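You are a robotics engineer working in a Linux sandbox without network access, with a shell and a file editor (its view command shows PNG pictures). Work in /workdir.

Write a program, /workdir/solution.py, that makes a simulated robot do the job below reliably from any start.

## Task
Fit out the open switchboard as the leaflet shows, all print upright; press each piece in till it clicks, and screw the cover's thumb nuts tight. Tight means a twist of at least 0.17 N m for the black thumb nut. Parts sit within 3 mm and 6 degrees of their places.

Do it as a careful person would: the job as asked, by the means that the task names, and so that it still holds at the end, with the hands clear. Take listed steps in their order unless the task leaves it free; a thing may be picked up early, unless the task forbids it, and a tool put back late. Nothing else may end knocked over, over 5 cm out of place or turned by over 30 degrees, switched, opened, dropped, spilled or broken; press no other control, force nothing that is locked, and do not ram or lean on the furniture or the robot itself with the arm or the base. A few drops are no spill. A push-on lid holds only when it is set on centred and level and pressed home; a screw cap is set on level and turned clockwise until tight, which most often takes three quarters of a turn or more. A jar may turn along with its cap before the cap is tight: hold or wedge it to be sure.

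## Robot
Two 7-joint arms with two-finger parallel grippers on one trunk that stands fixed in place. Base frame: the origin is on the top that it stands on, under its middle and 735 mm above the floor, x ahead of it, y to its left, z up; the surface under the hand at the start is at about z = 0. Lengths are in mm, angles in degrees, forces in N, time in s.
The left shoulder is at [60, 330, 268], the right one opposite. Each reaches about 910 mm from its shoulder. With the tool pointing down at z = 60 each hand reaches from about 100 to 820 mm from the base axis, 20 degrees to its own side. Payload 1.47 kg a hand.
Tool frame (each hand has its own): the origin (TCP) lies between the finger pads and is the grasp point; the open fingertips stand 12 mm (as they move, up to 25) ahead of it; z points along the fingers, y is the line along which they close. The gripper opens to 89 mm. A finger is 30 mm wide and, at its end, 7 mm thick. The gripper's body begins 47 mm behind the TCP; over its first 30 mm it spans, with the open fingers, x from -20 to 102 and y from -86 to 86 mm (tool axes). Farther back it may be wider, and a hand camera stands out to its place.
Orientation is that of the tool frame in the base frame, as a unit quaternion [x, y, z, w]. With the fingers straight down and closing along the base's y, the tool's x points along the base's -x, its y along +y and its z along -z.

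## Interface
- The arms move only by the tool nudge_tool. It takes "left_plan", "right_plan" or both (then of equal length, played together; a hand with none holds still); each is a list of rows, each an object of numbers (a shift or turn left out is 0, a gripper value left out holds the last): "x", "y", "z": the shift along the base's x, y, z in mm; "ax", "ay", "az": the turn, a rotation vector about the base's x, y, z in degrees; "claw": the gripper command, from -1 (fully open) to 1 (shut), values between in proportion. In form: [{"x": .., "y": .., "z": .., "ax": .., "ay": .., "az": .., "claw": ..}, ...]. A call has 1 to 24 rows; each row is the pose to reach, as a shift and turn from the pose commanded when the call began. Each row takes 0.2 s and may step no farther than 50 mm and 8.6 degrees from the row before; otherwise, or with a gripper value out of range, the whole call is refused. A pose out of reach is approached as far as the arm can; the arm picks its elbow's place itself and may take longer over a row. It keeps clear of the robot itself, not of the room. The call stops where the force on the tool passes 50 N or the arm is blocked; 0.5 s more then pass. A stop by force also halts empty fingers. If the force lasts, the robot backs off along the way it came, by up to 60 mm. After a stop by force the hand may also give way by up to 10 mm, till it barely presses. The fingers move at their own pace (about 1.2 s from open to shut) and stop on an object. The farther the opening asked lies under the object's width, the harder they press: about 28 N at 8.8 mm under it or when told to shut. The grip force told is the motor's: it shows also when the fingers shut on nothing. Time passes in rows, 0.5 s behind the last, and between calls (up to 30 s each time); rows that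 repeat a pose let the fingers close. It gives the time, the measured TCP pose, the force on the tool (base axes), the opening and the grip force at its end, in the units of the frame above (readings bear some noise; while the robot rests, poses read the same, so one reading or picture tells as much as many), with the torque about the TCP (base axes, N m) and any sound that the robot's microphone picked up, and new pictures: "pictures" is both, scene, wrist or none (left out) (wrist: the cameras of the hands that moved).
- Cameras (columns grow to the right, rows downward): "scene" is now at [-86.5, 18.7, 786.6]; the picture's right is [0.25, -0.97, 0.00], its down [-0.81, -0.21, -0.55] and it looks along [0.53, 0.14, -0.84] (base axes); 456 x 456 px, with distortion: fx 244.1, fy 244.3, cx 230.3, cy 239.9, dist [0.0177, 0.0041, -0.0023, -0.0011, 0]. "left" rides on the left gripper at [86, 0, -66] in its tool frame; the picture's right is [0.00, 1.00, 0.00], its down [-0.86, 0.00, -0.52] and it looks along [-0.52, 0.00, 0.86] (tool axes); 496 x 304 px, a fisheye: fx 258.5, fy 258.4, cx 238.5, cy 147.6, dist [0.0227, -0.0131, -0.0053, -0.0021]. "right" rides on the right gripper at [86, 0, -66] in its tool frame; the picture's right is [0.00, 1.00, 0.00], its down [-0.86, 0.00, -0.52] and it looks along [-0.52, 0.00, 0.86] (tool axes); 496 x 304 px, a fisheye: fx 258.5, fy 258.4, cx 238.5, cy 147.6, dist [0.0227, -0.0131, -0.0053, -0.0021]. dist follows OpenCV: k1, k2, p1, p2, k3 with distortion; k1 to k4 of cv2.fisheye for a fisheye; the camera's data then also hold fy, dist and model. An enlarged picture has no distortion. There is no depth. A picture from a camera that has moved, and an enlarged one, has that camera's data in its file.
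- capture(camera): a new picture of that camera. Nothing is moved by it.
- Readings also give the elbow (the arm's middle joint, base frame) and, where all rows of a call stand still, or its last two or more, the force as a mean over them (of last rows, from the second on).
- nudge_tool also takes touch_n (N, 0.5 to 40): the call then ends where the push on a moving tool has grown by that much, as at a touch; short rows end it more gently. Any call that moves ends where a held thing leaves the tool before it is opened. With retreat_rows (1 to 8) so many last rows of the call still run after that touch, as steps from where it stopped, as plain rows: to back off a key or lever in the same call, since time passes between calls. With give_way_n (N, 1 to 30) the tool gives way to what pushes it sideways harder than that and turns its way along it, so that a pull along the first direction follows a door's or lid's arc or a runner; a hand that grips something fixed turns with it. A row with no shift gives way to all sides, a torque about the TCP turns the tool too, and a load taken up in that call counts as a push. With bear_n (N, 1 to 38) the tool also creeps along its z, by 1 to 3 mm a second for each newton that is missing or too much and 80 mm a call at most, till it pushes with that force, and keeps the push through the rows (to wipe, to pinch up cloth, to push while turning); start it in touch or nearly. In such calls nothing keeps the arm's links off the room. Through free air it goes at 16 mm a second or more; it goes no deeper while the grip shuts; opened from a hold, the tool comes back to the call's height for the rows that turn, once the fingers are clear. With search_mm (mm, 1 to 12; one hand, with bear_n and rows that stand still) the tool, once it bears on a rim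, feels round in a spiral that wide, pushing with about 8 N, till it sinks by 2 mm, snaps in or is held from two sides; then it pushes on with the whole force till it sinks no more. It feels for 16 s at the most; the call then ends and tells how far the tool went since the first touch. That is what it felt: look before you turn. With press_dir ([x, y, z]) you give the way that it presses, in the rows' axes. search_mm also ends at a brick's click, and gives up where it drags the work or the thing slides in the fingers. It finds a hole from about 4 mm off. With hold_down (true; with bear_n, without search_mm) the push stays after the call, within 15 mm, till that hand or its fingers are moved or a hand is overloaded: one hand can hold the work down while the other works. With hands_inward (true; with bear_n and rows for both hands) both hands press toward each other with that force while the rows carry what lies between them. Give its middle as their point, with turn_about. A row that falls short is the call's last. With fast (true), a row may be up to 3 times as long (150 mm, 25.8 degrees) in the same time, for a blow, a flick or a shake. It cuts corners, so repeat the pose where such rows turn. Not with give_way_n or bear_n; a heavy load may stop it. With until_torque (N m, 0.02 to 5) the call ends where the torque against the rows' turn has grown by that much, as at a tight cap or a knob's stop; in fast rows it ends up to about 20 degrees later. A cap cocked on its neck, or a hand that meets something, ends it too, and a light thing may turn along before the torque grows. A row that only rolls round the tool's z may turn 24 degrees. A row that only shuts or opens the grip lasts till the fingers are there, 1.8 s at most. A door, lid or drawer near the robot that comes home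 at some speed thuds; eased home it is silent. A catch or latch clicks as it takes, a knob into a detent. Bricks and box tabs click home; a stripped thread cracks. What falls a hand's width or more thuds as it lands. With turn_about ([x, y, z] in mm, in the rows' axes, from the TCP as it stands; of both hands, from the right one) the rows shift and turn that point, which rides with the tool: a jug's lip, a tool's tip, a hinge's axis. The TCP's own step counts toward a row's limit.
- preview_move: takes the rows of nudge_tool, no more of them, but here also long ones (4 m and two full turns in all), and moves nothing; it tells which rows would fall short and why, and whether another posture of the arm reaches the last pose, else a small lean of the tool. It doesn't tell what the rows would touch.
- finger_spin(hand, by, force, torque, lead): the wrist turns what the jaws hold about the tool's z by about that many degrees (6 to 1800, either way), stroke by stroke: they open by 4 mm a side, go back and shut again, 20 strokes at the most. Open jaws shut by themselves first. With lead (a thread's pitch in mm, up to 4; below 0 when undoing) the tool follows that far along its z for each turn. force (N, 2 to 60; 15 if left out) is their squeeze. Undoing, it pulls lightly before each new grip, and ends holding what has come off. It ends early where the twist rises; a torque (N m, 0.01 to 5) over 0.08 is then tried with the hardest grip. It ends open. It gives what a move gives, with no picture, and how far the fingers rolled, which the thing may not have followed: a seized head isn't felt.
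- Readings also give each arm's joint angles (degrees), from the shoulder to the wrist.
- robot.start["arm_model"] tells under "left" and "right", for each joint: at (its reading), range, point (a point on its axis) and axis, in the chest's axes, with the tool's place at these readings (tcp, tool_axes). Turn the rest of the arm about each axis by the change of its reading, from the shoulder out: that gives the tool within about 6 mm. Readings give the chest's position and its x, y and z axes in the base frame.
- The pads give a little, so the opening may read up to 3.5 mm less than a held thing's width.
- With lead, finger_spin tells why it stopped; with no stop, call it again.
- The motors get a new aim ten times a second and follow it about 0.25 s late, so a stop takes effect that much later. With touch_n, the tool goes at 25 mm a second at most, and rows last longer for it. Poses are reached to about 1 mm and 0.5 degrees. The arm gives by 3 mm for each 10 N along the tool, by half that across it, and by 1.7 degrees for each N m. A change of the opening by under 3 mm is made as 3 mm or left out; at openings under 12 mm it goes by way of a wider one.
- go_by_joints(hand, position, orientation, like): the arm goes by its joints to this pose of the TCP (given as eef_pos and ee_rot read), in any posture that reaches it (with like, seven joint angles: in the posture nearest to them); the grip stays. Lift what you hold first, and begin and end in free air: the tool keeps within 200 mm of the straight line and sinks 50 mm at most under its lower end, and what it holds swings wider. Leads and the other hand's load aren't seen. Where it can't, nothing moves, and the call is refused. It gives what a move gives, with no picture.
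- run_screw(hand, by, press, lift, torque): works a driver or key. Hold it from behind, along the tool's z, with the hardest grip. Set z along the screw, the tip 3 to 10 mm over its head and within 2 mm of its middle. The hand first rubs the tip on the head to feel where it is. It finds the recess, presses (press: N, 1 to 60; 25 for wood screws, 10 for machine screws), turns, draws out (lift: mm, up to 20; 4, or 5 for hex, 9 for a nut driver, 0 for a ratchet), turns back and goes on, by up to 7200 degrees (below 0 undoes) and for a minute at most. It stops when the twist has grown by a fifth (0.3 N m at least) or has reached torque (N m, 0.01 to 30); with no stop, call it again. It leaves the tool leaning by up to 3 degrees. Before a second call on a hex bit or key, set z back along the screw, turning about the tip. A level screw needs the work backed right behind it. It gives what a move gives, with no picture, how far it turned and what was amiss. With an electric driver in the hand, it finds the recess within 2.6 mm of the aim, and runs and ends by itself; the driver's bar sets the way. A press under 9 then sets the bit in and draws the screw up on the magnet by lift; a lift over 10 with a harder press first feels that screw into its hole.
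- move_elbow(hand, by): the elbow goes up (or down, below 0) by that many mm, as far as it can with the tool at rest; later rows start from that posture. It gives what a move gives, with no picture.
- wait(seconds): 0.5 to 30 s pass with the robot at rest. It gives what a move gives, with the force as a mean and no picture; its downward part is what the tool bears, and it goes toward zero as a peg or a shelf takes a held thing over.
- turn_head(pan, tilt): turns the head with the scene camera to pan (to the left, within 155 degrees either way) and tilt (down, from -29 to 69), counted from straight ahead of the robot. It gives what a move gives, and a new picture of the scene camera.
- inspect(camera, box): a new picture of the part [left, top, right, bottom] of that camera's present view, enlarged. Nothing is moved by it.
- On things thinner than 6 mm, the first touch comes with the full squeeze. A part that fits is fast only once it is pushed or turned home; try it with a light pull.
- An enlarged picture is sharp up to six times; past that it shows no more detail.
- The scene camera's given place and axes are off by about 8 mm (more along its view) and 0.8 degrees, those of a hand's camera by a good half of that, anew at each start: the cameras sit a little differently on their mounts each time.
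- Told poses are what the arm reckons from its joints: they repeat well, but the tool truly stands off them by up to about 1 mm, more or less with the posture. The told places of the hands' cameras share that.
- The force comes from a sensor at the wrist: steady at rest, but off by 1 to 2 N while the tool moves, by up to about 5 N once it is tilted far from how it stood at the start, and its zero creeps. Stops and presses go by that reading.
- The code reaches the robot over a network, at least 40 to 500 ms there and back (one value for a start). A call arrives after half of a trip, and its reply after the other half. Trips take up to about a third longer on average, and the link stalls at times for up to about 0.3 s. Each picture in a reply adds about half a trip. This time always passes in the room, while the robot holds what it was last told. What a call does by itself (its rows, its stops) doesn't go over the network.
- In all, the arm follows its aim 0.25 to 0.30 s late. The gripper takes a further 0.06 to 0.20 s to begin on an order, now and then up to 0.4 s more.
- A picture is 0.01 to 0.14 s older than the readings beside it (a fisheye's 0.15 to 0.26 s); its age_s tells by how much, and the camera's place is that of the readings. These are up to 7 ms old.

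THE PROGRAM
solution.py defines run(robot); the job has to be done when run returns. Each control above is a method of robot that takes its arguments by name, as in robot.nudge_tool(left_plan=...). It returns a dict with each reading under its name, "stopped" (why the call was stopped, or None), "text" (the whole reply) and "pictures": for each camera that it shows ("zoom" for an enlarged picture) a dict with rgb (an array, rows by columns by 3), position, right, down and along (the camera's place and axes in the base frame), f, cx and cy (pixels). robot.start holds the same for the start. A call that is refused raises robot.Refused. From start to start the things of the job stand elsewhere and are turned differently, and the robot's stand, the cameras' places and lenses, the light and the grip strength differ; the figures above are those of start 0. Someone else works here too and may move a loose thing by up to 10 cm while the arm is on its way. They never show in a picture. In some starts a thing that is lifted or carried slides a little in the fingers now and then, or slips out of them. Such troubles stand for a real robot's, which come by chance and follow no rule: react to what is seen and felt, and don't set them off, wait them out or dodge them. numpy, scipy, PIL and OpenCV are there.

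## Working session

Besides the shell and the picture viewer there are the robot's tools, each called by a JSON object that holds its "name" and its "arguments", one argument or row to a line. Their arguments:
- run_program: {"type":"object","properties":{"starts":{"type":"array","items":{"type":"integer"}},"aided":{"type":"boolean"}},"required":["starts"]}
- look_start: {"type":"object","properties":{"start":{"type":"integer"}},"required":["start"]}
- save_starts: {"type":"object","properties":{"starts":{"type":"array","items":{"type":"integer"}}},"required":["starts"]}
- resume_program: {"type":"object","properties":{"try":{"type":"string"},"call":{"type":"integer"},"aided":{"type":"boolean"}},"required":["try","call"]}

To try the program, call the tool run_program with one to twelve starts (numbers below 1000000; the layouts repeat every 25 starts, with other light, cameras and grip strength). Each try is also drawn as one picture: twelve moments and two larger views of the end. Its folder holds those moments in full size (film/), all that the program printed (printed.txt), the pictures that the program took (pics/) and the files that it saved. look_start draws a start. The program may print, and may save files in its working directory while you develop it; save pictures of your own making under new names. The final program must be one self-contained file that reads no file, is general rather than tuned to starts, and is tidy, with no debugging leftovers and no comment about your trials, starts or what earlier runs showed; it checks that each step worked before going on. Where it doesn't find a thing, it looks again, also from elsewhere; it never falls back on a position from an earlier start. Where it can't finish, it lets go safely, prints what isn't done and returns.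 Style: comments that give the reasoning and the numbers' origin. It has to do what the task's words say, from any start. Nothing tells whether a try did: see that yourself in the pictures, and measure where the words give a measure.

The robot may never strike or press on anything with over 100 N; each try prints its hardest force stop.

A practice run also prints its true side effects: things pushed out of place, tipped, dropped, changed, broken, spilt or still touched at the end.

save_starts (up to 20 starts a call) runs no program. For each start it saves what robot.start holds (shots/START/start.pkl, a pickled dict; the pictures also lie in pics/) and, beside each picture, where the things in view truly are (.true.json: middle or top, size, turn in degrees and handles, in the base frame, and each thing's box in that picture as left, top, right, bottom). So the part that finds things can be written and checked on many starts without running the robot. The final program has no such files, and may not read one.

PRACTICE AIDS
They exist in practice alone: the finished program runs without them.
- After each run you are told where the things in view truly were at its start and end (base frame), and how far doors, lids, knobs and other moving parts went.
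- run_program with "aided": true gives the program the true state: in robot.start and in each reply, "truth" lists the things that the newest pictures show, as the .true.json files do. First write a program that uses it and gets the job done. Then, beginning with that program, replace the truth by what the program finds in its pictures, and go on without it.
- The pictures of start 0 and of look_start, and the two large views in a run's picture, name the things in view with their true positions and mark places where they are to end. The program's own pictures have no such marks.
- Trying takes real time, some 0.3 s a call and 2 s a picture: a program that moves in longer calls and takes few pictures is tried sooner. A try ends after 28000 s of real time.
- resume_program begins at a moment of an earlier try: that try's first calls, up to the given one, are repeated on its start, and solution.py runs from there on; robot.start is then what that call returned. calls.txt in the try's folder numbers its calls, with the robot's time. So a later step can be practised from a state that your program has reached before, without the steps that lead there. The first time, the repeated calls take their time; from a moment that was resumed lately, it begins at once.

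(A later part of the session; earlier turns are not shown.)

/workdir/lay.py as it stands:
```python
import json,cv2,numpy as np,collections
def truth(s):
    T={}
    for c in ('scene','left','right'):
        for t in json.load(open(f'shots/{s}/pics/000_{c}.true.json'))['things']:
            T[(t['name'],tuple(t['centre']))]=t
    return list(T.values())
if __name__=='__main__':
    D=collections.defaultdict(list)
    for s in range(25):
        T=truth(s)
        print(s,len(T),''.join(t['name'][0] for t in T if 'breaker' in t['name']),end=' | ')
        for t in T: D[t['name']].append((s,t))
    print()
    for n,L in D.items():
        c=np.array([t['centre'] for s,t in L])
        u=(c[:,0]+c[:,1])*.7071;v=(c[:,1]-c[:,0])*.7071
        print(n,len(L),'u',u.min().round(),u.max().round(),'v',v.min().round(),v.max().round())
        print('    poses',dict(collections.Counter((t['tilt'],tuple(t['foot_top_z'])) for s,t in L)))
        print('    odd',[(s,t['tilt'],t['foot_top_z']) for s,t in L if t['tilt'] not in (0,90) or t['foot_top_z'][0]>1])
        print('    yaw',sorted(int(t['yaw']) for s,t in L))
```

```bash
cd /workdir && cat src/8_planner.py src/9_job.py
```

```text
# ---------------------------------------------------------------------------------------------
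# Choosing how to get a piece into the left hand.
# ---------------------------------------------------------------------------------------------
Grasp = collections.namedtuple("Grasp", "score arm piece hold opening")


def hover(tool):
    """The pose, back along the tool's z, where the fingertips are above everything."""
    return backed(tool, max((CARRYING + 10 - put(tool, Z * 24)[2]) / max(-tool[2, 2], .5), 70))


def raised(solid, pose):
    """The shift that lifts a thing to where it is carried."""
    return frame(Z * max(CARRYING - lowest(solid, pose), 25 * (lowest(solid, pose) < CARRYING - 10)))


def best_of(grasps):
    return max(filter(None, grasps), key=lambda grasp: grasp.score, default=None)


class Planner:
    def __init__(self, bench):
        self.bench, self.rig = bench, bench.rig
        self.failed = []  # tool poses that didn't work out

    def rate(self, arm, piece, hold, points):
        """The grasp with this hold, or None if the arm can't reach it or the hand has no room."""
        tool = piece.pose @ hold.pose
        if lowest(gripper(round(hold.width)), tool) < .5 \
                or not arm.reaches(tool, hover(tool), raised(*piece.body) @ tool) \
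                or clearance(tool, hold.width, points) < 1:
            return None
        # A wide opening forgives more; a narrow one fits between neighbours.
        room, opening = max((min(clearance(tool, opening, points), (opening - hold.width) / 2), opening)
                            for opening in (min(hold.width + gap, WIDEST) for gap in (7, 14)))
        if room < 1:
            return None
        score = hold.merit + min(room, 5) / 5 - (clearance(tool, opening, self.bench.strange) < 3) \
            - sum(norm(tool[:3, 3] - other[:3, 3]) < 12 and norm(turn_between(tool, other)) < 15
                  for other in self.failed)
        return Grasp(score, arm, piece, hold, opening)

    def best(self, arm, piece, holds, but, suits=lambda hold: True):
        """The best grasp among the holds that suit what is to follow, or None."""
        best, points = None, self.bench.points(piece.centre, piece, *but)
        for hold in holds:
            if best and best.score > hold.merit + .8:
                break  # the holds come best first, and room adds 1 at the most
            grasp = self.rate(arm, piece, hold, points)
            if grasp and (not best or grasp.score > best.score) and suits(hold):
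                best = grasp
        return best

    def seats(self, kind, hold):
        """Whether the left arm can bring this hold to the next seat for that kind."""
        seat = self.bench.seat(kind)
        tool = seat @ inv(hold.turn) @ hold.pose
        return self.rig.left.reaches(tool, raised(SHAPES[kind], seat) @ tool)

    def handover(self, piece, give):
        """The left hand's hold and the piece's pose for taking it from the right one, or None."""
        left, right = self.rig.arms
        takes = [(hands_apart(give, take), take) for take in fitting_holds(piece.kind)
                 if take.pose[:3, 2] @ give.pose[:3, 2] < .5 and self.seats(piece.kind, take)]
        for room, take in sorted(takes, key=lambda option: -min(option[0], 6) / 6 - option[1].merit):
            for pose in meetings(piece.solid, give, take) if room > 2 else ():
                if all(arm.reaches(pose @ hold.pose, backed(pose @ hold.pose, 90))
                       for arm, hold in ((left, take), (right, give))):
                    return take, pose
        return None

    def to_fit(self, piece, *but):
        """A grasp by the left hand to fit the piece with, else one by the right to hand it over."""
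        left, right = self.rig.arms
        upright = [hold for hold in fitting_holds(piece.kind) if (piece.pose @ hold.pose)[2, 2] < -.8]
        if upright:
            return self.best(left, piece, upright, but, lambda hold: self.seats(piece.kind, hold))
        return self.best(right, piece, carrying_holds(piece.kind, upmost(piece.pose)), but,
                         lambda hold: self.handover(piece, hold))

    def to_carry(self, piece, *but):
        holds = carrying_holds(piece.kind, upmost(piece.pose)) if piece.kind != "cover" else []
        return best_of(self.best(arm, piece, holds, but) for arm in self.rig.arms)

    def next_grasp(self, pieces):
        """The way to one of these pieces: a grasp to fit it with, else one to move it to a better
        place, else one to clear a neighbour away."""
        grasp = best_of(map(self.to_fit, pieces))
        if not grasp or grasp.score < .3:
            grasp = best_of([grasp, *map(self.to_carry, pieces)])
        if grasp:
            return grasp
        near = sorted(((gap(*piece.body, *other.body), piece, other) for piece in pieces for other in self.bench.loose
                       if other is not piece and gap(*piece.body, *other.body) < 50), key=lambda pair: pair[0])
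        movable = [(piece, grasp) for _, piece, other in near if (grasp := self.to_carry(other))]
        for piece, grasp in movable:
            if self.to_fit(piece, grasp.piece) or self.to_carry(piece, grasp.piece):
                return grasp
        if not movable:
            raise Trouble(f"there is no room to take the {pieces[0].kind}")
        return movable[0][1]

    def free_place(self, arm):
        """A pose on the open top where the arm can set its piece down, if possible one from
        where the piece can go on to its seat."""
        bench, slices, piece, hold = self.bench, self.bench.slices, arm.piece, arm.hold
        if piece.kind == "cover":
            return piece.pose  # no other place is as sure to be large enough
        room = cv2.distanceTransform(np.uint8(bench.top & (slices.tops(bench.known) == 0)), cv2.DIST_L2, 5)
        room = room[::12, ::12] * slices.CELL
        rows, columns = np.nonzero(room > piece.solid.radius + 8)
        spots = np.c_[slices.corner + 12 * slices.CELL * np.c_[columns, rows], np.zeros(len(rows))]
        # Both arms reach the ground straight ahead of the robot best.  Where the piece came
        # from it was in the way, or in a bad place.
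        merit = np.minimum(room[rows, columns], 80) - norm(spots - (370, 80, 0), axis=1) / 5
        for place in [piece.centre] + [tool[:3, 3] for tool in self.failed]:
            merit -= np.maximum(100 - norm((spots - place)[:, :2], axis=1), 0)
        rest, second_best = steadiest(piece, hold), None
        for spot in spots[np.argsort(-merit)[:25]]:
            points = bench.points(spot)
            for yaw in range(0, 360, 60):
                there = Piece(piece.kind, frame(spot, Z * yaw) @ rest)
                down = self.rate(arm, there, hold, points)
                if down and down.score > hold.merit + .5:
                    again = self.to_fit(there)
                    if again and again.score > .6:
                        return there.pose
                    second_best = second_best or there
        if not second_best:
            raise Trouble(f"there is no place to set the {piece.kind} down")
        return second_best.pose


def steadiest(piece, hold):
    """The resting pose that is low and leaves the hand upright; never one on a lever."""
    ups = [*AXES, -X, -Y] + [-Z] * (not piece.kind.endswith(("switch", "breaker")))
    return min((standing(piece.solid, up) for up in ups),
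               key=lambda rest: (rest @ hold.pose)[2, 2] + put(rest, piece.solid.centre)[2] / 100)
# ---------------------------------------------------------------------------------------------
# The work.
# ---------------------------------------------------------------------------------------------
TOUCH = 8  # the readings wander by 2 N while the tool moves
IN_HAND = 4, .5, 4, 1, 5, 1  # the pads centre a piece and square it to their faces
MOVES = 30  # for one piece; a plain one takes three
# How high above its seat a piece is lined up, just clear of what guides it in; and how far to
# the free side it comes down till then, past its neighbour.
ENTRY = {"bar": (10, 0), "plate": (39, 0), "switch": (10, 3), "base": (10, 3), "breaker": (10, 3),
         "cartridge": (38, 0), "cover": (23, 0), "nut": (14, 0), "blank": (14, 1)}


class Job:
    def __init__(self, robot):
        self.rig = Rig(robot)
        self.bench = Bench(self.rig)
        self.planner = Planner(self.bench)

    def work(self):
        """Fits the pieces in the leaflet's order, and stops at one that can't be fitted."""
        for step in STEPS:
            self.planner.failed.clear()
            self.surveys = self.misfits = 0
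            for _ in range(MOVES):
                if step in self.bench.fitted or self.surveys > 3:
                    break
                try:
                    self.advance(step)
                except Trouble as trouble:
                    print(f"At the {step[0]}: {trouble}.")
            if step not in self.bench.fitted:
                return

    def advance(self, step):
        """One move towards fitting a piece; which one depends only on how things stand now."""
        bench, planner, (left, right) = self.bench, self.planner, self.rig.arms
        for arm in self.rig.arms:
            self.withdraw(arm)
        pieces = [piece for piece in bench.loose if piece.kind == step[0]]
        if left.piece and left.hold.turn is not None:
            self.insert(step)
        elif right.piece and right.piece.kind == step[0] and (meeting := planner.handover(right.piece, right.hold)):
            self.hand_over(*meeting)
        elif left.piece or right.piece:
            self.put_down(left if left.piece else right)
        elif self.rig.doubts:
            bench.look_around(self.rig.doubts.pop())
        elif not pieces:
            self.surveys += 1
            bench.survey()
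        else:
            grasp = planner.next_grasp(pieces)
            if grasp.piece in pieces and grasp.piece.lead < SURE and not grasp.piece.examined:
                bench.make_sure(grasp.piece)
            else:
                self.pick(grasp)

    def withdraw(self, arm):
        """Out from among things: a full hand goes straight up, an empty one back along its fingers."""
        if not arm.reaching:
            return
        arm.reaching = False
        if arm.piece:
            arm.move(raised(*arm.load) @ arm.pose, pace=25)
        else:
            if arm.reading("grasp_force") > 5:
                arm.stand(opening=arm.reading("opening") + 9)
            arm.glide(hover(arm.pose))

    def sight(self, arm, view):
        """Measures how the piece sits in the fingers.  It may have slid down or swung round the
        line between the pads, so the fit is begun from such poses too."""
        (solid, expected), tool = arm.load, arm.pose
        pads, options = put(tool, Z * (fingertip(arm.hold.width) - 8)), []
        for swing, slide in itertools.product((0, -12, 12, -24, 24), (0, 8)):
            start = frame(-Z * slide) @ turned(expected, pads, tool[:3, 1] * swing)
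            pose, edges = fit([view], solid, start, loose=IN_HAND, axes=tool)
            moved = norm(put(pose, solid.skin[::9]) - put(expected, solid.skin[::9]), axis=1).mean()
            options.append((edges + colour_share([view], solid, pose, []) - min(moved, 6) / 50, edges, pose))
        _, edges, pose = max(options, key=lambda option: option[0])
        if edges > .4:
            arm.hold = arm.hold._replace(pose=inv(pose) @ tool)

    def reach_in(self, arm, *goals):
        arm.reaching = True
        self.rig.doubts.append(goals[-1][:3, 3])
        arm.move(*goals, touch_n=TOUCH)

    def grip(self, arm, piece, hold):
        arm.stand(opening=0)
        if not max(hold.width - 4, 1) < arm.reading("opening") < hold.width + 2:
            raise Trouble(f"the fingers stopped at {arm.reading('opening')} mm on the {piece.kind}")
        self.rig.doubts.pop()
        if hold.turn is not None:  # from here on the piece is counted the way round it is fitted
            piece.pose = piece.pose @ hold.turn
            hold = hold._replace(pose=inv(hold.turn) @ hold.pose, turn=np.eye(4))
        arm.piece, arm.hold, arm.taken = piece, hold, hold.pose

    def let_go(self, arm):
        arm.piece, arm.reaching = None, True
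        arm.stand(opening=arm.hold.width + 9)
        self.withdraw(arm)

    def pick(self, grasp):
        """Takes the piece, unless a look from above shows that things have changed."""
        _, arm, piece, hold, opening = grasp
        planned = piece.pose @ hold.pose
        self.planner.failed.append(planned)
        arm.travel(hover(planned))
        arm.stand(opening=opening)
        self.bench.check([arm.look(piece.centre)], piece)
        tool = piece.pose @ hold.pose
        if self.rig.doubts or norm(tool[:3, 3] - planned[:3, 3]) > 6 or norm(turn_between(tool, planned)) > 8:
            return
        self.reach_in(arm, hover(tool), tool)
        self.grip(arm, piece, hold)
        self.bench.loose.remove(piece)
        self.planner.failed.pop()

    def hand_over(self, take, pose):
        left, right = self.rig.arms
        piece = right.piece
        right.travel(pose @ right.hold.pose)
        left.travel(backed(pose @ take.pose, 90), meeting=True)
        left.stand(opening=take.width + 12)
        self.sight(right, left.look(put(pose, piece.solid.centre), 70))
        tool = right.load[1] @ take.pose
        if hands_apart(right.hold, take) < .5 or norm(turn_between(tool, left.pose)) > 15:
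            raise Trouble(f"the {piece.kind} has slid in the fingers")
        self.reach_in(left, backed(tool, 60), tool)
        self.grip(left, piece, take)
        left.reaching = False
        self.let_go(right)

    def put_down(self, arm):
        piece = arm.piece
        self.sight(arm, arm.look(arm.pose[:3, 3], 130))
        pose = self.planner.free_place(arm)
        tool = pose @ arm.hold.pose
        self.planner.failed.append(tool)
        arm.travel(raised(piece.solid, pose) @ tool)
        arm.reaching = True
        arm.glide(frame(-Z * 3) @ tool, touch_n=4)
        if (arm.pose - tool)[2, 3] > 4:
            self.sight(arm, arm.look(arm.pose[:3, 3], 130))
            if lowest(*arm.load) > lowest(piece.solid, pose) + 5:
                self.rig.doubts.append(tool[:3, 3])
                raise Trouble(f"something is under the {piece.kind}")
        self.planner.failed.pop()
        piece.pose = frame((arm.pose - tool)[:3, 3] * [1, 1, 0]) @ pose
        self.bench.loose.append(piece)
        self.let_go(arm)

    def aim(self, seat, box):
        """The tool pose that seats the piece, and the box's pose, from a view that shows both: so
        the errors of arm and camera largely cancel."""
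        arm, bench = self.rig.left, self.bench
        view = arm.look(put(seat, Z * 40), 130)
        self.sight(arm, view)
        self.check_hold()
        box, _ = fit([view], board(*bench.fitted), box, [arm.load], loose=(1.5, 1.5, .4, .05, .05, .2), reaches=(2.5, 1.5))
        return box @ inv(bench.box) @ seat @ arm.hold.pose, box

    def check_hold(self):
        """A little sliding is made up for; after more, the piece is set down and taken afresh."""
        arm = self.rig.left
        slid = inv(arm.taken) @ arm.hold.pose
        if norm(put(slid, Z * 20) - Z * 20) > 6 or norm(turn_between(np.eye(4), slid)) > 9 or self.misfits > 2:
            arm.hold, self.misfits = arm.hold._replace(turn=None), 0
            raise Trouble(f"the {arm.piece.kind} sits badly in the fingers")

    def insert(self, step):
        arm, bench, kind = self.rig.left, self.bench, step[0]
        piece, seat, clicks = arm.piece, bench.seat(kind), self.rig.clicks
        above = raised(piece.solid, seat)
        if kind == "cover":
            self.sight(arm, arm.look(put(arm.load[1], (0, 0, 0)), 150))
            self.check_hold()
            if norm(turn_between(arm.load[1], seat)) > 30:
                # Half way, and to the front, so that its corners swing clear of the leaflet.
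                now = arm.load[1]
                half = turned(now, now[:3, 3], turn_between(now, seat) / 2)
                arm.travel(frame(((above @ seat) - now)[:3, 3] / 2 - 50 * seat[:3, 1]) @ half @ arm.hold.pose)
        arm.travel(above @ seat @ arm.hold.pose)
        tool, box = self.aim(seat, bench.box)
        height, side = ENTRY[kind.split()[-1]]
        entry, aside = frame(Z * height), frame(seat[:3, 0] * side)
        self.misfits += 1
        arm.reaching = True
        arm.move(above @ aside @ tool, entry @ aside @ tool, entry @ tool, touch_n=TOUCH)
        tool, box = self.aim(seat, box)
        arm.move(entry @ tool, touch_n=TOUCH)
        arm.glide(frame(-Z * 2) @ tool, touch_n=5)
        if kind == "nut":
            self.screw(tool)
        else:
            self.press(tool, clicks)
        bench.fitted.append(step)
        self.let_go(arm)
        view = arm.look(put(seat, Z * 20), 130)
        fit([view], piece.solid, seat, [(board(*bench.fitted[:-1]), bench.box)], loose=(3, 3, 3, 3, 3, 3))

    def press(self, tool, clicks):
        arm = self.rig.left
        if (arm.pose - tool)[2, 3] > 4:
            arm.stand(12, bear_n=8, search_mm=2)
            if (arm.pose - tool)[2, 3] > 4:
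                raise Trouble(f"the {arm.piece.kind} has met something on its way in")
        for force in (10, 20, 30, 36)[:1 if arm.piece.kind == "cover" else 4]:
            if self.rig.clicks == clicks:
                arm.stand(8, bear_n=force, give_way_n=2)
        arm.stand(8, bear_n=1, give_way_n=1)
        if self.rig.clicks == clicks and arm.piece.kind != "cover":
            here = arm.pose
            pulled = arm.glide(frame(Z * 6) @ here, touch_n=4, pace=1)["stopped"]
            arm.glide(here, touch_n=5)
            if not pulled and arm.piece.kind != "entry plate":
                raise Trouble(f"the {arm.piece.kind} didn't click")

    def screw(self, tool):
        arm = self.rig.left
        arm.stand(5, bear_n=3, give_way_n=2)
        arm.piece = None
        for _ in range(4):
            r = self.rig.call("finger_spin", hand="left", by=1080, force=20, torque=.25, lead=1)
            print(r["text"][:200], '...', r["text"][-400:])
            if r["stopped"]:
                break


def run(robot):
    Job(robot).work()
```

```bash
cd /workdir && cat dbg.py x1.py x3.py sh.sh pv.py t14.py
```

```text
# ================= development hooks (not part of the final program) =================
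import pickle, time, os, sys, traceback
np.set_printoptions(precision=1, suppress=True, linewidth=220)
class Dev:
    n = 0; views = 0; t0 = time.time(); quiet = 0; box = None
def say(*a): print(f'[{Dev.n}]', *a, flush=True)
class Tap:
    def __init__(s, robot): s.r = robot; s.start = robot.start; s.Refused = robot.Refused
    def __getattr__(s, name):
        if name.startswith('_'): raise AttributeError(name)
        def call(**k):
            try: r = getattr(s.r, name)(**k)
            except s.r.Refused as e: say(name, 'REFUSED', e); raise
            Dev.n += 1
            if name == 'inspect': return r
            h = k.get('hand') or ('left' if 'left_plan' in k else 'right')
            opt = {a: b for a, b in k.items() if a not in ('left_plan', 'right_plan', 'hand', 'position', 'orientation', 'like')}
            rows = k.get(h + '_plan')
            if rows and 'claw' in rows[0]: opt['open'] = round((1 - rows[0]['claw']) * 44.5, 1)
            extra = {a: b for a, b in r.items() if not a.startswith(('left', 'right', 'chest', 'head', 'time_s', 'text', 'pictures', 'stopped', 'truth'))}
            p = np.array(r[h + '_eef_pos'])
            say(f"  t{r['time_s']:.0f}", name[:6], h[0], opt or '', p, '' if Dev.box is None else put(inv(Dev.box), p), 'F', r[h + '_ft_force'], 'o', r[h + '_opening'], 'g', r[h + '_grasp_force'], (r['stopped'] or '').replace('the force on the tool changed by as much as was asked; the commanded pose now lies on the row\'s line, as far along as the tool got', 'TOUCH'), extra or '')
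            return r
        return call
    def __reduce__(s): return (type(None), ())
_look = Arm.look
def look(self, *a, **k):
    v = _look(self, *a, **k); v.name = f'{Dev.n:04d}'
    pickle.dump(dict(jpg=cv2.imencode('.png', v.rgb)[1], told=v.told, f=v.f, centre=v.centre, side=self.side, error=self.camera.error, white=self.camera.white,
                     hands=[(float(a.reading('opening')), a.pose) for a in self.rig.arms]), open(f'v{v.name}.pkl', 'wb'))
    return v
Arm.look = look
_glide = Arm.glide
def glide(self, *goals, **k):
    r = _glide(self, *goals, **k)
    if k.get('touch_n'): say('      miss', self.pose[:3, 3] - goals[-1][:3, 3], turn_between(goals[-1], self.pose))
    return r
Arm.glide = glide
_fit = fit
def fit(views, solid, pose, *a, **k):
    out, share = _fit(views, solid, pose, *a, **k)
    caller = sys._getframe(1).f_code.co_name
    if caller not in ('calibrate', 'settle', 'identify', '<listcomp>', '<genexpr>', 'sight'):
        name = next((n for n, s in SHAPES.items() if s is solid), 'box'); d = inv(pose) @ out
        say('   fit', caller, name, f'{share:.2f}', 'shift', put(d, solid.centre) - solid.centre, 'turn', turn_between(np.eye(4), d))
        pickle.dump((name, out), open(f'f{views[-1].name}_{name[:3]}.pkl', 'wb'))
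    return out, share
_settle = settle
def settle(views, solid, pose, others):
    out, share = _settle(views, solid, pose, others)
    if sys._getframe(1).f_code.co_name == 'check' and (share < .6 or norm(out - pose) > 3):
        name = next(n for n, s in SHAPES.items() if s is solid)
        say('   check', name, f'{share:.2f} col {colour_share(views, solid, out, others):.2f}', put(out, solid.centre) - put(pose, solid.centre), turn_between(pose, out))
    return out, share
def _wrap(cls, name, before=None, after=None):
    f = getattr(cls, name)
    def g(self, *a, **k):
        if before: before(self, *a, **k)
        t = time.process_time(); r = f(self, *a, **k)
        if after: after(self, r, time.process_time() - t, *a, **k)
        return r
    setattr(cls, name, g)
def _pieces(b, r, t, *a, **k):
    Dev.box = b.box
    say(f'search {t:.0f}s missing', b.missing(), '; '.join(f'{p.kind} {p.centre.round()} {np.array(upmost(p.pose)).astype(int)} {p.lead:.2f}' for p in b.loose))
_wrap(Bench, 'search', after=_pieces)
_wrap(Bench, 'find_box', after=lambda b, r, t, *a: say('box', b.box[:3, 3], turn_between(np.eye(4), b.box), [(x.camera.error[:3, 3], turn_between(np.eye(4), x.camera.error) * 10) for x in b.rig.arms]))
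_wrap(Bench, 'make_sure', after=lambda b, r, t, p: say('sure', p.kind, f'{p.lead:.2f}'))
_wrap(Job, 'pick', before=lambda j, g: say('PICK', g.piece.kind, g.arm.side, g.piece.centre, f'score {g.score:.2f} merit {g.hold.merit:.2f} w', g.hold.width, 'o', g.opening, 'z', (g.piece.pose @ g.hold.pose)[:3, 2] * 10))
_wrap(Job, 'hand_over', before=lambda j, *a: say('HANDOVER'))
_wrap(Job, 'put_down', before=lambda j, a: say('PUTDOWN'))
_wrap(Bench, 'look_around', before=lambda b, p: say('LOOKAROUND', p))
_wrap(Bench, 'survey', before=lambda b: say('SURVEY'))
_wrap(Job, 'insert', before=lambda j, *a, **k: say('INSERT', j.rig.left.piece.kind, f'real {time.time() - Dev.t0:.0f} cpu {time.process_time():.0f}'))
_wrap(Job, 'advance', before=lambda j, s: keep(j))
def _sighted(j, r, t, arm, view):
    d = inv(arm.taken) @ arm.hold.pose; S, pose = arm.load
    say('   sight', arm.piece.kind, f'{_fit([view], S, pose, loose=[.01] * 6, reaches=(1.5,))[1]:.2f} col {colour_share([view], S, pose, []):.2f} tool on piece', put(d, Z * 20) - Z * 20, turn_between(np.eye(4), d))
    pickle.dump((arm.piece.kind, pose), open(f'f{view.name}_hand.pkl', 'wb'))
_wrap(Job, 'sight', after=_sighted)
def keep(job):
    b = job.bench; P = lambda p: p and (p.kind, p.pose, p.lead, p.examined)
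    if b.top is None: return
    st = job.rig.robot.start
    if not os.path.exists('start.pkl'): pickle.dump({k: v for k, v in st.items() if k in ('arm_model', 'chest position', 'chest axes', 'pictures')}, open('start.pkl', 'wb'))
    state = dict(n=Dev.n, box=b.box, fitted=b.fitted, loose=[P(p) for p in b.loose], doubts=job.rig.doubts, failed=job.planner.failed,
                 cams=[vars(a.camera) for a in job.rig.arms], held=[(P(a.piece), a.hold and tuple(a.hold), a.taken, a.reaching) for a in job.rig.arms], top=np.packbits(b.top), strange=b.strange.astype(np.float16),
                 last={k: v for k, v in job.rig.last.items() if k not in ('pictures', 'arm_model')})
    pickle.dump(state, open(f's{Dev.n:04d}.pkl', 'wb'))
def restore(robot, path, offline=False):
    state = pickle.load(open(path, 'rb')); last = state['last'] if offline else robot.start
    robot.start = pickle.load(open(os.path.dirname(path) + '/start.pkl', 'rb')); job = Job(robot); job.rig.last = last; b = job.bench
    def P(t):
        if t: p = Piece(*t[:3]); p.examined = t[3]; return p
    Dev.n = state['n']; Dev.box = b.box = state['box']; b.fitted = state['fitted']; b.loose = [P(t) for t in state['loose']]; job.rig.doubts = state['doubts']
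    for a, c, (p, h, t, r) in zip(job.rig.arms, state['cams'], state['held']):
        vars(a.camera).update(c); a.piece = P(p); a.hold = h and Hold(*h); a.taken = t; a.reaching = r
    b.slices = Slices([], BENCH_MIDDLE, BENCH_RADIUS); n = b.slices.count
    b.top = np.unpackbits(state['top'])[:n * n].reshape(n, n) > 0; b.strange = state['strange'].astype(float)
    return job
_print = print
def print(*a, **k):
    if a and str(a[0]).startswith('At the'): _print(f'[{Dev.n}] TROUBLE', *a, flush=True)
    else: _print(*a, **k)
def run(robot):
    robot = Tap(robot)
    job = Job(robot)
    try: job.work()
    except Exception: traceback.print_exc(file=sys.stdout)
    print(' ' * 2100); print('fitted', len(job.bench.fitted))
def run(robot):
    robot = Tap(robot)
    job = Job(robot)
    try:
        job.bench.survey()
        keepers = STEPS[2:3] + STEPS[14:]
        rest = [s for s in STEPS if s not in keepers]
        STEPS[:] = keepers + rest
        for step in keepers:
            job.surveys = job.misfits = 0
            for _ in range(14):
                if step in job.bench.fitted: break
                try: job.advance(step)
                except Trouble as t: print('At the', step[0], t)
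            else: break
    except Exception: traceback.print_exc(file=sys.stdout)
    print(' ' * 2100); print('fitted', len(job.bench.fitted))
#!/bin/bash
# short log: sh.sh RUNDIR from to
sed -e 's/{"left joints allow[^]]*\]}\?//; s/{"right joints allow[^]]*\]}\?//; s/stopped in row \([0-9]*\) ([a-z]* hand): the force on the tool changed by as much as was asked; the commanded pose now lies on the row.s line, as far along as the tool got/TOUCH r\1/' $1/printed.txt | awk -v a=${2:-0} -v b=${3:-99999} '{ if (match($0,/^\[[0-9]+\]/)) n=substr($0,2,RLENGTH-2)+0; if (n>=a && n<=b) print }' | cut -c1-${4:-260}
"""pv.py RUNDIR out cols scale n n n : montage of saved views, with saved fits drawn if 'f' suffix"""
import sys,pickle,cv2,glob,numpy as np,mont
from sol import *
import tv
def loadv(d,n):
    r=pickle.load(open(f'{d}/v{int(n):04d}.pkl','rb'));c=Camera();c.error=r['error'];c.white=r['white'];c.calibrated=True
    t=r['told'];v=View(dict(rgb=cv2.imdecode(r['jpg'],1),position=t[:3,3],right=t[:3,0],down=t[:3,1],along=t[:3,2],f=r['f'],cx=r['centre'][0],cy=r['centre'][1]),c,[(gripper(round(o)),p) for o,p in r['hands']])
    v.name=f'{int(n):04d}';v.side=r['side'];v.tool=r['hands'][0 if r['side']=='left' else 1][1];return v
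if __name__=='__main__':
    d,out,cols,k=sys.argv[1:5];ims=[]
    for n in sys.argv[5:]:
        v=loadv(d,n.rstrip('f'));things=[]
        if n.endswith('f'):
            for f in glob.glob(f'{d}/f{v.name}_*.pkl'):
                name,p=pickle.load(open(f,'rb'));things.append((SHAPES.get(name,BOX),p))
        im=tv.draw(v,things,float(k)) if things else cv2.resize(v.rgb[:,:,::-1],None,fx=float(k),fy=float(k),interpolation=cv2.INTER_CUBIC)
        cv2.putText(im,n,(3,14),0,.5,(0,255,255),1);ims.append(im)
    mont.mont(ims,out,int(cols))
from tv import *
class R: pass
for s in map(int,sys.argv[1:]):
    rb=R(); rb.start=pickle.load(open(f'shots/{s}/start.pkl','rb'))
    job=Job(rb); b=job.bench; pl=job.planner
    V,c,b.box=loadcal(f'runs/012_start{s}' if s<12 else 'runs/011_start19')
    b.loose=[Piece(k,p) for k,p in pickle.load(open(f'v/found{s}.pkl','rb'))]
    b.map_out(V);out=[];T=time.time()
    for step in STEPS:
      kind=step[0]
      for _ in range(5):
        t=time.time()
        ps=[p for p in b.loose if p.kind==kind]
        try:
            g=pl.next_grasp(ps);p=g.piece;b.loose.remove(p)
            if p in ps and (g.hold.turn is not None or g.arm.side=='right' and pl.handover(p,g.hold)):
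                if g.score<.9 or time.time()-t>3: out.append(f'{kind} {g.arm.side[0]} s{g.score:.1f} {time.time()-t:.0f}s')
                break
            g.arm.piece,g.arm.hold=p,g.hold
            try: f=pl.free_place(g.arm)
            finally: g.arm.piece=None
            out.append(f'MOVE {p.kind}{"" if p in ps else " for "+kind} {g.arm.side[0]} s{g.score:.1f} {p.centre[:2].round()}->{f[:2,3].round()} {time.time()-t:.0f}s')
            p.pose=f;b.loose.append(p)
        except Trouble as e:
            out.append(f'TROUBLE {e} {ps[0].centre.round()}')
            if ps[0] in b.loose: b.loose.remove(ps[0])
            break
      b.fitted.append(step)
    print('==',s,f'{time.time()-T:.0f}s','; '.join(out),flush=True)
```

```bash
cd /workdir && ls runs | tail -12; for d in runs/021_*; do [ -d $d ] && echo "=== $d" && ./sh.sh $d 30 400 200 | grep -v "^\[[0-9]*\]   t" | grep -v miss | cut -c1-220 | head -40; done
```

```text
016_start7
016_start8
017_start8
018_start0
018_start2
018_start8
019_start2
020_start2
021_start1
021_start3
021_start4
021_start8
=== runs/021_start1
[39] box [508.7 366.7   0. ] [ 0.   0.  44.9] [(array([-0.9,  1.6,  1. ]), array([ 0.1, -3.7,  1.9])), (array([ 3.4, -1.9,  0.6]), array([ 9. , -4.7, -1.9]))]
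[39] PICK entry plate left [694.1 365.2  17.1] score 2.00 merit 1.00 w 9 o 23 z [  0.   0. -10.]
[45] INSERT entry plate real 221 cpu 25
[47]    sight entry plate 0.83 col 0.89 tool on piece [-4.1 -0.3  1.4] [ 0.  -8.7 -0. ]
[47]    fit aim box 0.66 shift [-0.9  0.6  0.5] turn [-0.   0.   0.1]
[49]    sight entry plate 0.83 col 0.89 tool on piece [-4.2 -0.5  2.6] [ 0.1 -7.  -0.2]
[49]    fit aim box 0.65 shift [-0.3  0.4 -0.1] turn [ 0. -0. -0.]
[52] TROUBLE At the entry plate the entry plate has met something on its way in
[53] INSERT entry plate real 303 cpu 26
[55]    sight entry plate 0.84 col 0.89 tool on piece [-3.9 -0.3  2.7] [ 0.2 -6.6 -0. ]
[55]    fit aim box 0.64 shift [-0.8  0.6  0.4] turn [ 0. -0.  0.]
[57]    sight entry plate 0.88 col 0.89 tool on piece [-4.3 -0.7  2.8] [ 0.2 -5.  -0.2]
[57]    fit aim box 0.64 shift [-0.7  0.7 -0.2] turn [ 0. -0.  0.]
[60] TROUBLE At the entry plate the entry plate has met something on its way in
[61] TROUBLE At the entry plate the left hand stopped short: None
[61] INSERT entry plate real 371 cpu 26
[63]    sight entry plate 0.88 col 0.89 tool on piece [-3.9 -0.7  2.6] [ 0.1 -4.2 -0.1]
[63]    fit aim box 0.64 shift [-1.1  1.   0.3] turn [0. 0. 0.]
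[65]    sight entry plate 0.86 col 0.87 tool on piece [-6.5 -0.7  3. ] [-0.4 -0.7 -0.1]
[65] TROUBLE At the entry plate the entry plate sits badly in the fingers
[66] PUTDOWN
[67]    sight entry plate 0.84 col 0.89 tool on piece [-4.5 -0.5  2.3] [ 0.1 -9.1  0. ]
[70]    sight entry plate 0.82 col 0.88 tool on piece [-4.8 -0.1  3.5] [ 0.1 -5.  -0.1]
[70] TROUBLE At the entry plate something is under the entry plate
[71] PUTDOWN
[72]    sight entry plate 0.78 col 0.88 tool on piece [-5.  -0.3  4.3] [  0. -10.  -0.]
[75]    sight entry plate 0.83 col 0.87 tool on piece [-5.2 -0.   3.8] [ 0.3 -5.3 -0.3]
[75] TROUBLE At the entry plate something is under the entry plate
[76] PUTDOWN
[77]    sight entry plate 0.82 col 0.88 tool on piece [-4.6 -0.3  4.6] [ 0.2 -8.7 -0.2]
[78] TROUBLE At the entry plate the entry plate has left the fingers
[80] LOOKAROUND [ 251.  -140.9  120.1]
[91]    check blank 0.59 col 0.98 [0.1 0.2 0. ] [0. 0. 0.]
[91] PICK entry plate left [ 270.4 -131.1   17.1] score 2.00 merit 1.00 w 9 o 23 z [  0.  -0. -10.]
[98] INSERT entry plate real 490 cpu 28
[100]    sight entry plate 0.78 col 0.89 tool on piece [-0.8 -0.4  1.4] [ 0.1  0.5 -0.2]
[100]    fit aim box 0.66 shift [-1.   0.8  0.4] turn [0.  0.  0.1]
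[102]    sight entry plate 0.82 col 0.88 tool on piece [-1.2 -0.5  3. ] [ 0.1  0.9 -0.1]
[102]    fit aim box 0.66 shift [-0.2  0.2  0.3] turn [ 0. -0. -0.]
[115]    fit insert entry plate 0.76 shift [-3.   1.3  2.6] turn [-0.4  1.3 -0.5]
=== runs/021_start3
[39] box [508.7 368.8   0. ] [ 0.   0.  44.9] [(array([2.1, 4.2, 3.3]), array([0.2, 1. , 6. ])), (array([ 3.1, -3.7,  2.2]), array([4.2, 0.7, 1. ]))]
[39] PICK entry plate left [725.3 404.3  17.1] score 2.00 merit 1.00 w 9 o 23 z [ -0.   0. -10.]
[45] INSERT entry plate real 208 cpu 23
[47]    sight entry plate 0.84 col 0.89 tool on piece [0.5 0.3 1.9] [ 0.1  0.  -0.2]
[47]    fit aim box 0.65 shift [ 0.4  0.  -0.4] turn [0.  0.  0.1]
[49]    sight entry plate 0.81 col 0.89 tool on piece [-0.6  0.3  2.2] [-0.2 -6.6 -0.3]
[49]    fit aim box 0.68 shift [0.3 0.1 0. ] turn [ 0.  -0.   0.1]
[52] TROUBLE At the entry plate the entry plate has met something on its way in
[53] INSERT entry plate real 276 cpu 23
[55]    sight entry plate 0.84 col 0.89 tool on piece [-0.9 -0.3  3.5] [-0.  -4.6 -0.3]
[55]    fit aim box 0.64 shift [ 0.7  0.4 -0.8] turn [0. 0. 0.]
[57]    sight entry plate 0.84 col 0.88 tool on piece [-1.6 -0.2  3. ] [  0.2 -10.   -0.3]
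[57] TROUBLE At the entry plate the entry plate sits badly in the fingers
[58] PUTDOWN
[59]    sight entry plate 0.84 col 0.89 tool on piece [-1.1  0.2  3. ] [ 0.1 -9.3 -0.3]
[62]    sight entry plate 0.83 col 0.86 tool on piece [-1.9 -0.2  3.1] [-0.2 -6.3 -0.4]
[62] TROUBLE At the entry plate something is under the entry plate
[63] PUTDOWN
[64]    sight entry plate 0.85 col 0.88 tool on piece [-1.9 -0.2  3.6] [-0.4 -9.2 -0.5]
[67]    sight entry plate 0.88 col 0.88 tool on piece [-1.1  0.3  3.1] [ 0.1 -7.1 -0.1]
[67] TROUBLE At the entry plate something is under the entry plate
[68] PUTDOWN
[69]    sight entry plate 0.86 col 0.88 tool on piece [-1.   0.3  3.2] [-0.  -6.  -0.2]
[72]    sight entry plate 0.85 col 0.88 tool on piece [-2.  -0.2  2.9] [ -0.3 -10.4  -0.4]
[74] LOOKAROUND [731.7 310.7  30.6]
[84] PICK entry plate left [ 252.9 -168.3   17.1] score 2.00 merit 1.00 w 9 o 23 z [  0.   0. -10.]
[90] INSERT entry plate real 426 cpu 25
[92]    sight entry plate 0.87 col 0.89 tool on piece [-0.4  0.4  1.3] [-0.8  0.3  0. ]
[92]    fit aim box 0.65 shift [ 0.4 -0.1 -0.1] turn [0. 0. 0.]
[94]    sight entry plate 0.86 col 0.88 tool on piece [-0.9  0.2  2. ] [-1.3  0.3 -0.1]
[94]    fit aim box 0.67 shift [ 0.4  0.4 -0.4] turn [ 0.  -0.   0.1]
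[107]    fit insert entry plate 0.82 shift [-1.9  0.9  4.1] turn [-0.1  1.8 -0.2]
[107] PICK cover left [743. 615.  11.] score 1.80 merit 0.80 w 8 o 22 z [ -0.   0. -10.]
[113] INSERT cover real 499 cpu 26
[114]    sight cover 0.85 col 0.90 tool on piece [-0.   1.1 -0.5] [ 0.2 -0.1 -0.3]
[117]    sight cover 0.80 col 0.79 tool on piece [-0.2  0.2 -0.9] [0.2 0.2 0.1]
[117]    fit aim box 0.74 shift [ 0.2  0.2 -0.1] turn [-0.   0.   0.2]
[119]    sight cover 0.83 col 0.83 tool on piece [-0.9 -0.2 -0.4] [0.3 0.3 0.1]
[119]    fit aim box 0.78 shift [0.  0.1 0. ] turn [-0. -0.  0.]
[126]    fit insert cover 0.70 shift [-0.9  0.6  1.2] turn [0.2 0.2 0.1]
=== runs/021_start4
[39] box [509.7 368.8   0. ] [ 0.   0.  45.1] [(array([-1.2, -3.5, -4.2]), array([ 1.9, -4.6,  5.2])), (array([ 0.1,  1.6, -7.1]), array([-1.2, -2.1, -2.7]))]
[39] PICK entry plate left [739.1 376.4  17.2] score 2.00 merit 1.00 w 9 o 23 z [ -0.  -0. -10.]
[45] INSERT entry plate real 218 cpu 25
[47]    sight entry plate 0.84 col 0.89 tool on piece [-1.4  0.   1.5] [-0.3 -9.   0.1]
[47] TROUBLE At the entry plate the entry plate sits badly in the fingers
[47] PUTDOWN
[48]    sight entry plate 0.82 col 0.89 tool on piece [-1.4  0.2  1.9] [-0.3 -8.3  0. ]
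[51]    sight entry plate 0.87 col 0.88 tool on piece [-0.9 -0.8  2.9] [-0.6 -5.2 -0.2]
[51] TROUBLE At the entry plate something is under the entry plate
[52] PUTDOWN
[53]    sight entry plate 0.87 col 0.88 tool on piece [ 0.5 -0.6  1.2] [-0.3  3.  -0.1]
[56]    sight entry plate 0.82 col 0.87 tool on piece [ 0.8 -0.4 -1. ] [-0.2  2.4  0.1]
[56] TROUBLE At the entry plate something is under the entry plate
[57] PUTDOWN
[58]    sight entry plate 0.79 col 0.87 tool on piece [ 0.6 -0.3 -0.5] [-0.2  2.5  0.1]
[58] TROUBLE At the entry plate there is no place to set the entry plate down
[58] PUTDOWN
[59]    sight entry plate 0.78 col 0.88 tool on piece [ 0.6 -0.4 -0.9] [-0.2  2.5  0.1]
[59] TROUBLE At the entry plate there is no place to set the entry plate down
[59] PUTDOWN
[60]    sight entry plate 0.78 col 0.88 tool on piece [ 1.  -0.4 -2. ] [-0.3  2.2 -0. ]
[60] TROUBLE At the entry plate there is no place to set the entry plate down
[60] PUTDOWN
[61]    sight entry plate 0.79 col 0.88 tool on piece [ 0.8 -0.5 -1.6] [-0.2  2.2  0.1]
[61] TROUBLE At the entry plate there is no place to set the entry plate down
[61] PUTDOWN
[62]    sight entry plate 0.79 col 0.87 tool on piece [ 0.8 -0.4 -1.4] [-0.2  2.4  0.1]
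[62] TROUBLE At the entry plate there is no place to set the entry plate down
[62] PUTDOWN
[63]    sight entry plate 0.79 col 0.88 tool on piece [ 0.8 -0.4 -1.3] [-0.2  2.4  0.1]
[63] TROUBLE At the entry plate there is no place to set the entry plate down
[63] PUTDOWN
[64]    sight entry plate 0.80 col 0.87 tool on piece [ 0.9 -0.4 -1.6] [-0.2  2.3  0. ]
[64] TROUBLE At the entry plate there is no place to set the entry plate down
[64] PUTDOWN
[65]    sight entry plate 0.80 col 0.88 tool on piece [ 0.9 -0.4 -1.6] [-0.3  2.3  0. ]
[65] TROUBLE At the entry plate there is no place to set the entry plate down
[65] PUTDOWN
[66]    sight entry plate 0.79 col 0.88 tool on piece [ 0.2 -0.3  0.3] [-0.3  3.  -0.1]
[66] TROUBLE At the entry plate there is no place to set the entry plate down
=== runs/021_start8
[39] box [508.3 367.8   0. ] [ 0.   0.  44.9] [(array([5.5, 0.1, 0.8]), array([-1.6, -6.4,  3. ])), (array([-3.7, -1.6,  0.2]), array([ 5.7, -3.8,  2.3]))]
[39] PICK entry plate left [699.8 271.8  17.1] score 2.00 merit 1.00 w 9 o 23 z [  0.  -0. -10.]
[45] INSERT entry plate real 214 cpu 23
[47]    sight entry plate 0.84 col 0.89 tool on piece [-0.4 -0.4 -0.4] [-0.8 -0.1 -0.2]
[47]    fit aim box 0.62 shift [-0.2  0.4 -0.5] turn [0.  0.  0.1]
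[49]    sight entry plate 0.85 col 0.89 tool on piece [-0.9 -0.5  0.7] [-0.9  0.1 -0.3]
[49]    fit aim box 0.68 shift [ 0.1 -0.5  0.5] turn [ 0.  -0.   0.1]
[61]    fit insert entry plate 0.77 shift [-2.4  0.4  3.6] turn [-0.5  1.4 -0.1]
[61] PICK cover left [783.2 589.   11. ] score 1.80 merit 0.80 w 8 o 22 z [  0.   0. -10.]
[66] TROUBLE At the cover the fingers stopped at 0.0 mm on the cover
[68] LOOKAROUND [696.3 590.1  28.4]
[76]    check cover 0.16 col 0.69 [4.  0.4 0. ] [-0.   0.  -0.8]
[76]    check nut 0.57 col 0.69 [ 0.4 -0.7 -0. ] [-0.  0. -0.]
[76] PICK nut left [714.5 364.1   8.5] score 1.58 merit 0.58 w 25.0 o 39.0 z [  0.  -0. -10.]
[82] PUTDOWN
[83]    sight nut 0.84 col 0.83 tool on piece [1.6 0.  0.1] [-0.  39.1 -0. ]
[83] TROUBLE At the cover there is no place to set the nut down
[83] PUTDOWN
[84]    sight nut 0.84 col 0.87 tool on piece [ 1.9 -0.2  0.1] [-0.1 40.1 -0.1]
[84] TROUBLE At the cover there is no place to set the nut down
[84] PUTDOWN
[85]    sight nut 0.85 col 0.83 tool on piece [ 1.8 -0.2  0.2] [-0.  39.4 -0. ]
[85] TROUBLE At the cover there is no place to set the nut down
[85] PUTDOWN
[86]    sight nut 0.84 col 0.73 tool on piece [ 1.8 -0.3  0.2] [-0.  40.2 -0. ]
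[86] TROUBLE At the cover there is no place to set the nut down
[86] PUTDOWN
[87]    sight nut 0.84 col 0.84 tool on piece [ 1.8 -0.2  0.1] [ 0.  40.3 -0. ]
[87] TROUBLE At the cover there is no place to set the nut down
[87] PUTDOWN
[88]    sight nut 0.85 col 0.62 tool on piece [ 1.8 -0.2  0.2] [ 0.1 39.5 -0. ]
[88] TROUBLE At the cover there is no place to set the nut down
[88] PUTDOWN
[89]    sight nut 0.85 col 0.81 tool on piece [ 1.8 -0.3  0.1] [ 0.1 39.4 -0. ]
[89] TROUBLE At the cover there is no place to set the nut down
[89] PUTDOWN
[90]    sight nut 0.85 col 0.90 tool on piece [ 1.8 -0.3  0.1] [ 0.1 39.5 -0. ]
[90] TROUBLE At the cover there is no place to set the nut down
[90] PUTDOWN
[91]    sight nut 0.85 col 0.66 tool on piece [ 1.8 -0.3  0.1] [ 0.1 39.4 -0. ]
```

```bash
cd /workdir && cat tv.py mont.py; cat x2.py | head -40
```

```text
"""offline helpers"""
import pickle,glob,time,sys,cv2,numpy as np,mont
from sol import *
np.set_printoptions(precision=2,suppress=True,linewidth=200)
def load(d):
    cams={'left':Camera(),'right':Camera()};V=[]
    for f in sorted(glob.glob(d+'/[lr]?.pkl')):
        r=pickle.load(open(f,'rb'));p,R=r['tool'];v=View(r['pictures']['zoom'],cams[r['hand']],[(gripper(89),from_axes(p,*R.T))]);v.name=f[-6:-4];V.append(v)
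    for c in cams.values(): c.balance([v for v in V if v.camera is c])
    return V,cams
PAL=np.array([(150,110,70),(255,255,255),(0,0,0),(255,130,0),(255,0,0),(255,255,0),(0,200,0),(0,80,255),(170,190,120),(120,0,60),(255,0,255)],np.uint8)
def classes(v): return PAL[v.colours[...,:METAL].argmax(2)][:,:,::-1].copy()
def draw(v,things,k=2,col=(255,0,255)):
    im=cv2.resize(v.rgb[:,:,::-1],None,fx=k,fy=k,interpolation=cv2.INTER_CUBIC)
    for s,T in things:
        P=put(T,s.edges[0]);P=P[v.sees(P,list(things))]
        for q in v.project(P)[0]: cv2.circle(im,(int((q[0]+.5)*k*16-8),int((q[1]+.5)*k*16-8)),12,col,-1,cv2.LINE_AA,4)
    return im
from lay import truth
NAMES={'grey front cover':'cover','cable entry plate':'entry plate','red main switch':'main switch','black leakage switch':'leakage switch','surge protector base':'surge base','orange surge cartridge':'cartridge','green circuit breaker':'green breaker','blue circuit breaker':'blue breaker','yellow circuit breaker':'yellow breaker','blue neutral bar':'blue bar','green earth bar':'green bar','black thumb nut':'nut'}
WANT=['blue bar','green bar','entry plate','main switch','leakage switch','surge base']+['cartridge']*2+['green breaker','blue breaker','yellow breaker']*2+['cover']+['nut','blank']*2
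def loadcal(d):
    V,c=load(d);b,e=pickle.load(open('cal.pkl','rb'))[d]
    for h in c:c[h].error=e[h]
    return V,c,b
def isTrue(s,kind,pose):
    c=put(pose,SHAPES[kind].centre)
    return any(NAMES[t['name']]==kind and norm(c-t['centre'])<5 for t in truth(s%25))
import sys,cv2,numpy as np
def mont(files,out,cols=3,scale=1.0,labels=True):
    ims=[cv2.imread(f) if isinstance(f,str) else f for f in files]
    ims=[cv2.resize(i,None,fx=scale,fy=scale,interpolation=cv2.INTER_CUBIC if scale>1 else cv2.INTER_AREA) for i in ims]
    h=max(i.shape[0] for i in ims);w=max(i.shape[1] for i in ims)
    rows=(len(ims)+cols-1)//cols
    M=np.zeros((rows*h,cols*w,3),np.uint8)
    for k,i in enumerate(ims):
        r,c=divmod(k,cols)
        M[r*h:r*h+i.shape[0],c*w:c*w+i.shape[1]]=i
        if labels and isinstance(files[k],str):
            cv2.putText(M,'/'.join(files[k].split('/')[-3::2])[-30:],(c*w+3,r*h+12),0,0.4,(0,255,255),1)
    cv2.imwrite(out,M)
if __name__=='__main__':
    mont(sys.argv[4:],sys.argv[1],int(sys.argv[2]),float(sys.argv[3]))
def run(robot):
    robot = Tap(robot)
    job = restore(robot, '/workdir/runs/018_start2/s0039.pkl')
    arm = job.rig.left; piece = next(p for p in job.bench.loose if p.kind == 'cover'); S = piece.solid
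    def peek(hold):
        v = arm.look(put(arm.pose @ inv(hold), [0, 0, 0]), 150)
        p0 = arm.pose @ inv(hold); tip = put(arm.pose, Z * 20)
        q, e = max((_fit([v], S, turned(p0, tip, arm.pose[:3, 1] * ay), loose=(5, 3, 5, 4, 4, 2), axes=arm.pose, reaches=(10, 6, 3, 1.5)) for ay in range(-20, 21, 5)), key=lambda f: f[1])
        d = inv(p0) @ q
        say('   PEEK', f'{e:.2f} rib', put(d, [62, 60, 12]) - [62, 60, 12], 'turn', turn_between(np.eye(4), d), 'M', arm.reading('moment') * 1000)
        return q
    try:
      for x, tip in ((62, 5), (62, 2.5), (52, 2.5), (70, 2.5)):
        say('TRIAL', x, tip)
        v = arm.look(piece.centre, 150); piece.pose, e = _fit([v], S, piece.pose, loose=ON_TOP, reaches=(10, 5, 2.5, 1.5))
        hold = pointing_down((x, 60, tip + fingertip(8)), 0)
        tool = piece.pose @ hold
        arm.stand(opening=16)
        arm.glide(backed(tool, 25), tool, touch_n=5)
        arm.stand(opening=0); peek(hold)
        for z in (15, 40, 80):
            arm.glide(frame(Z * z) @ tool, pace=8); peek(hold)
        job.rig.call('wait', seconds=5); peek(hold)
        arm.glide(frame(Z * 2) @ tool, pace=8, touch_n=6)
        arm.stand(opening=18)
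        arm.glide(backed(tool, 80))
    except Exception: traceback.print_exc(file=sys.stdout)
    print(' ' * 1500)
```

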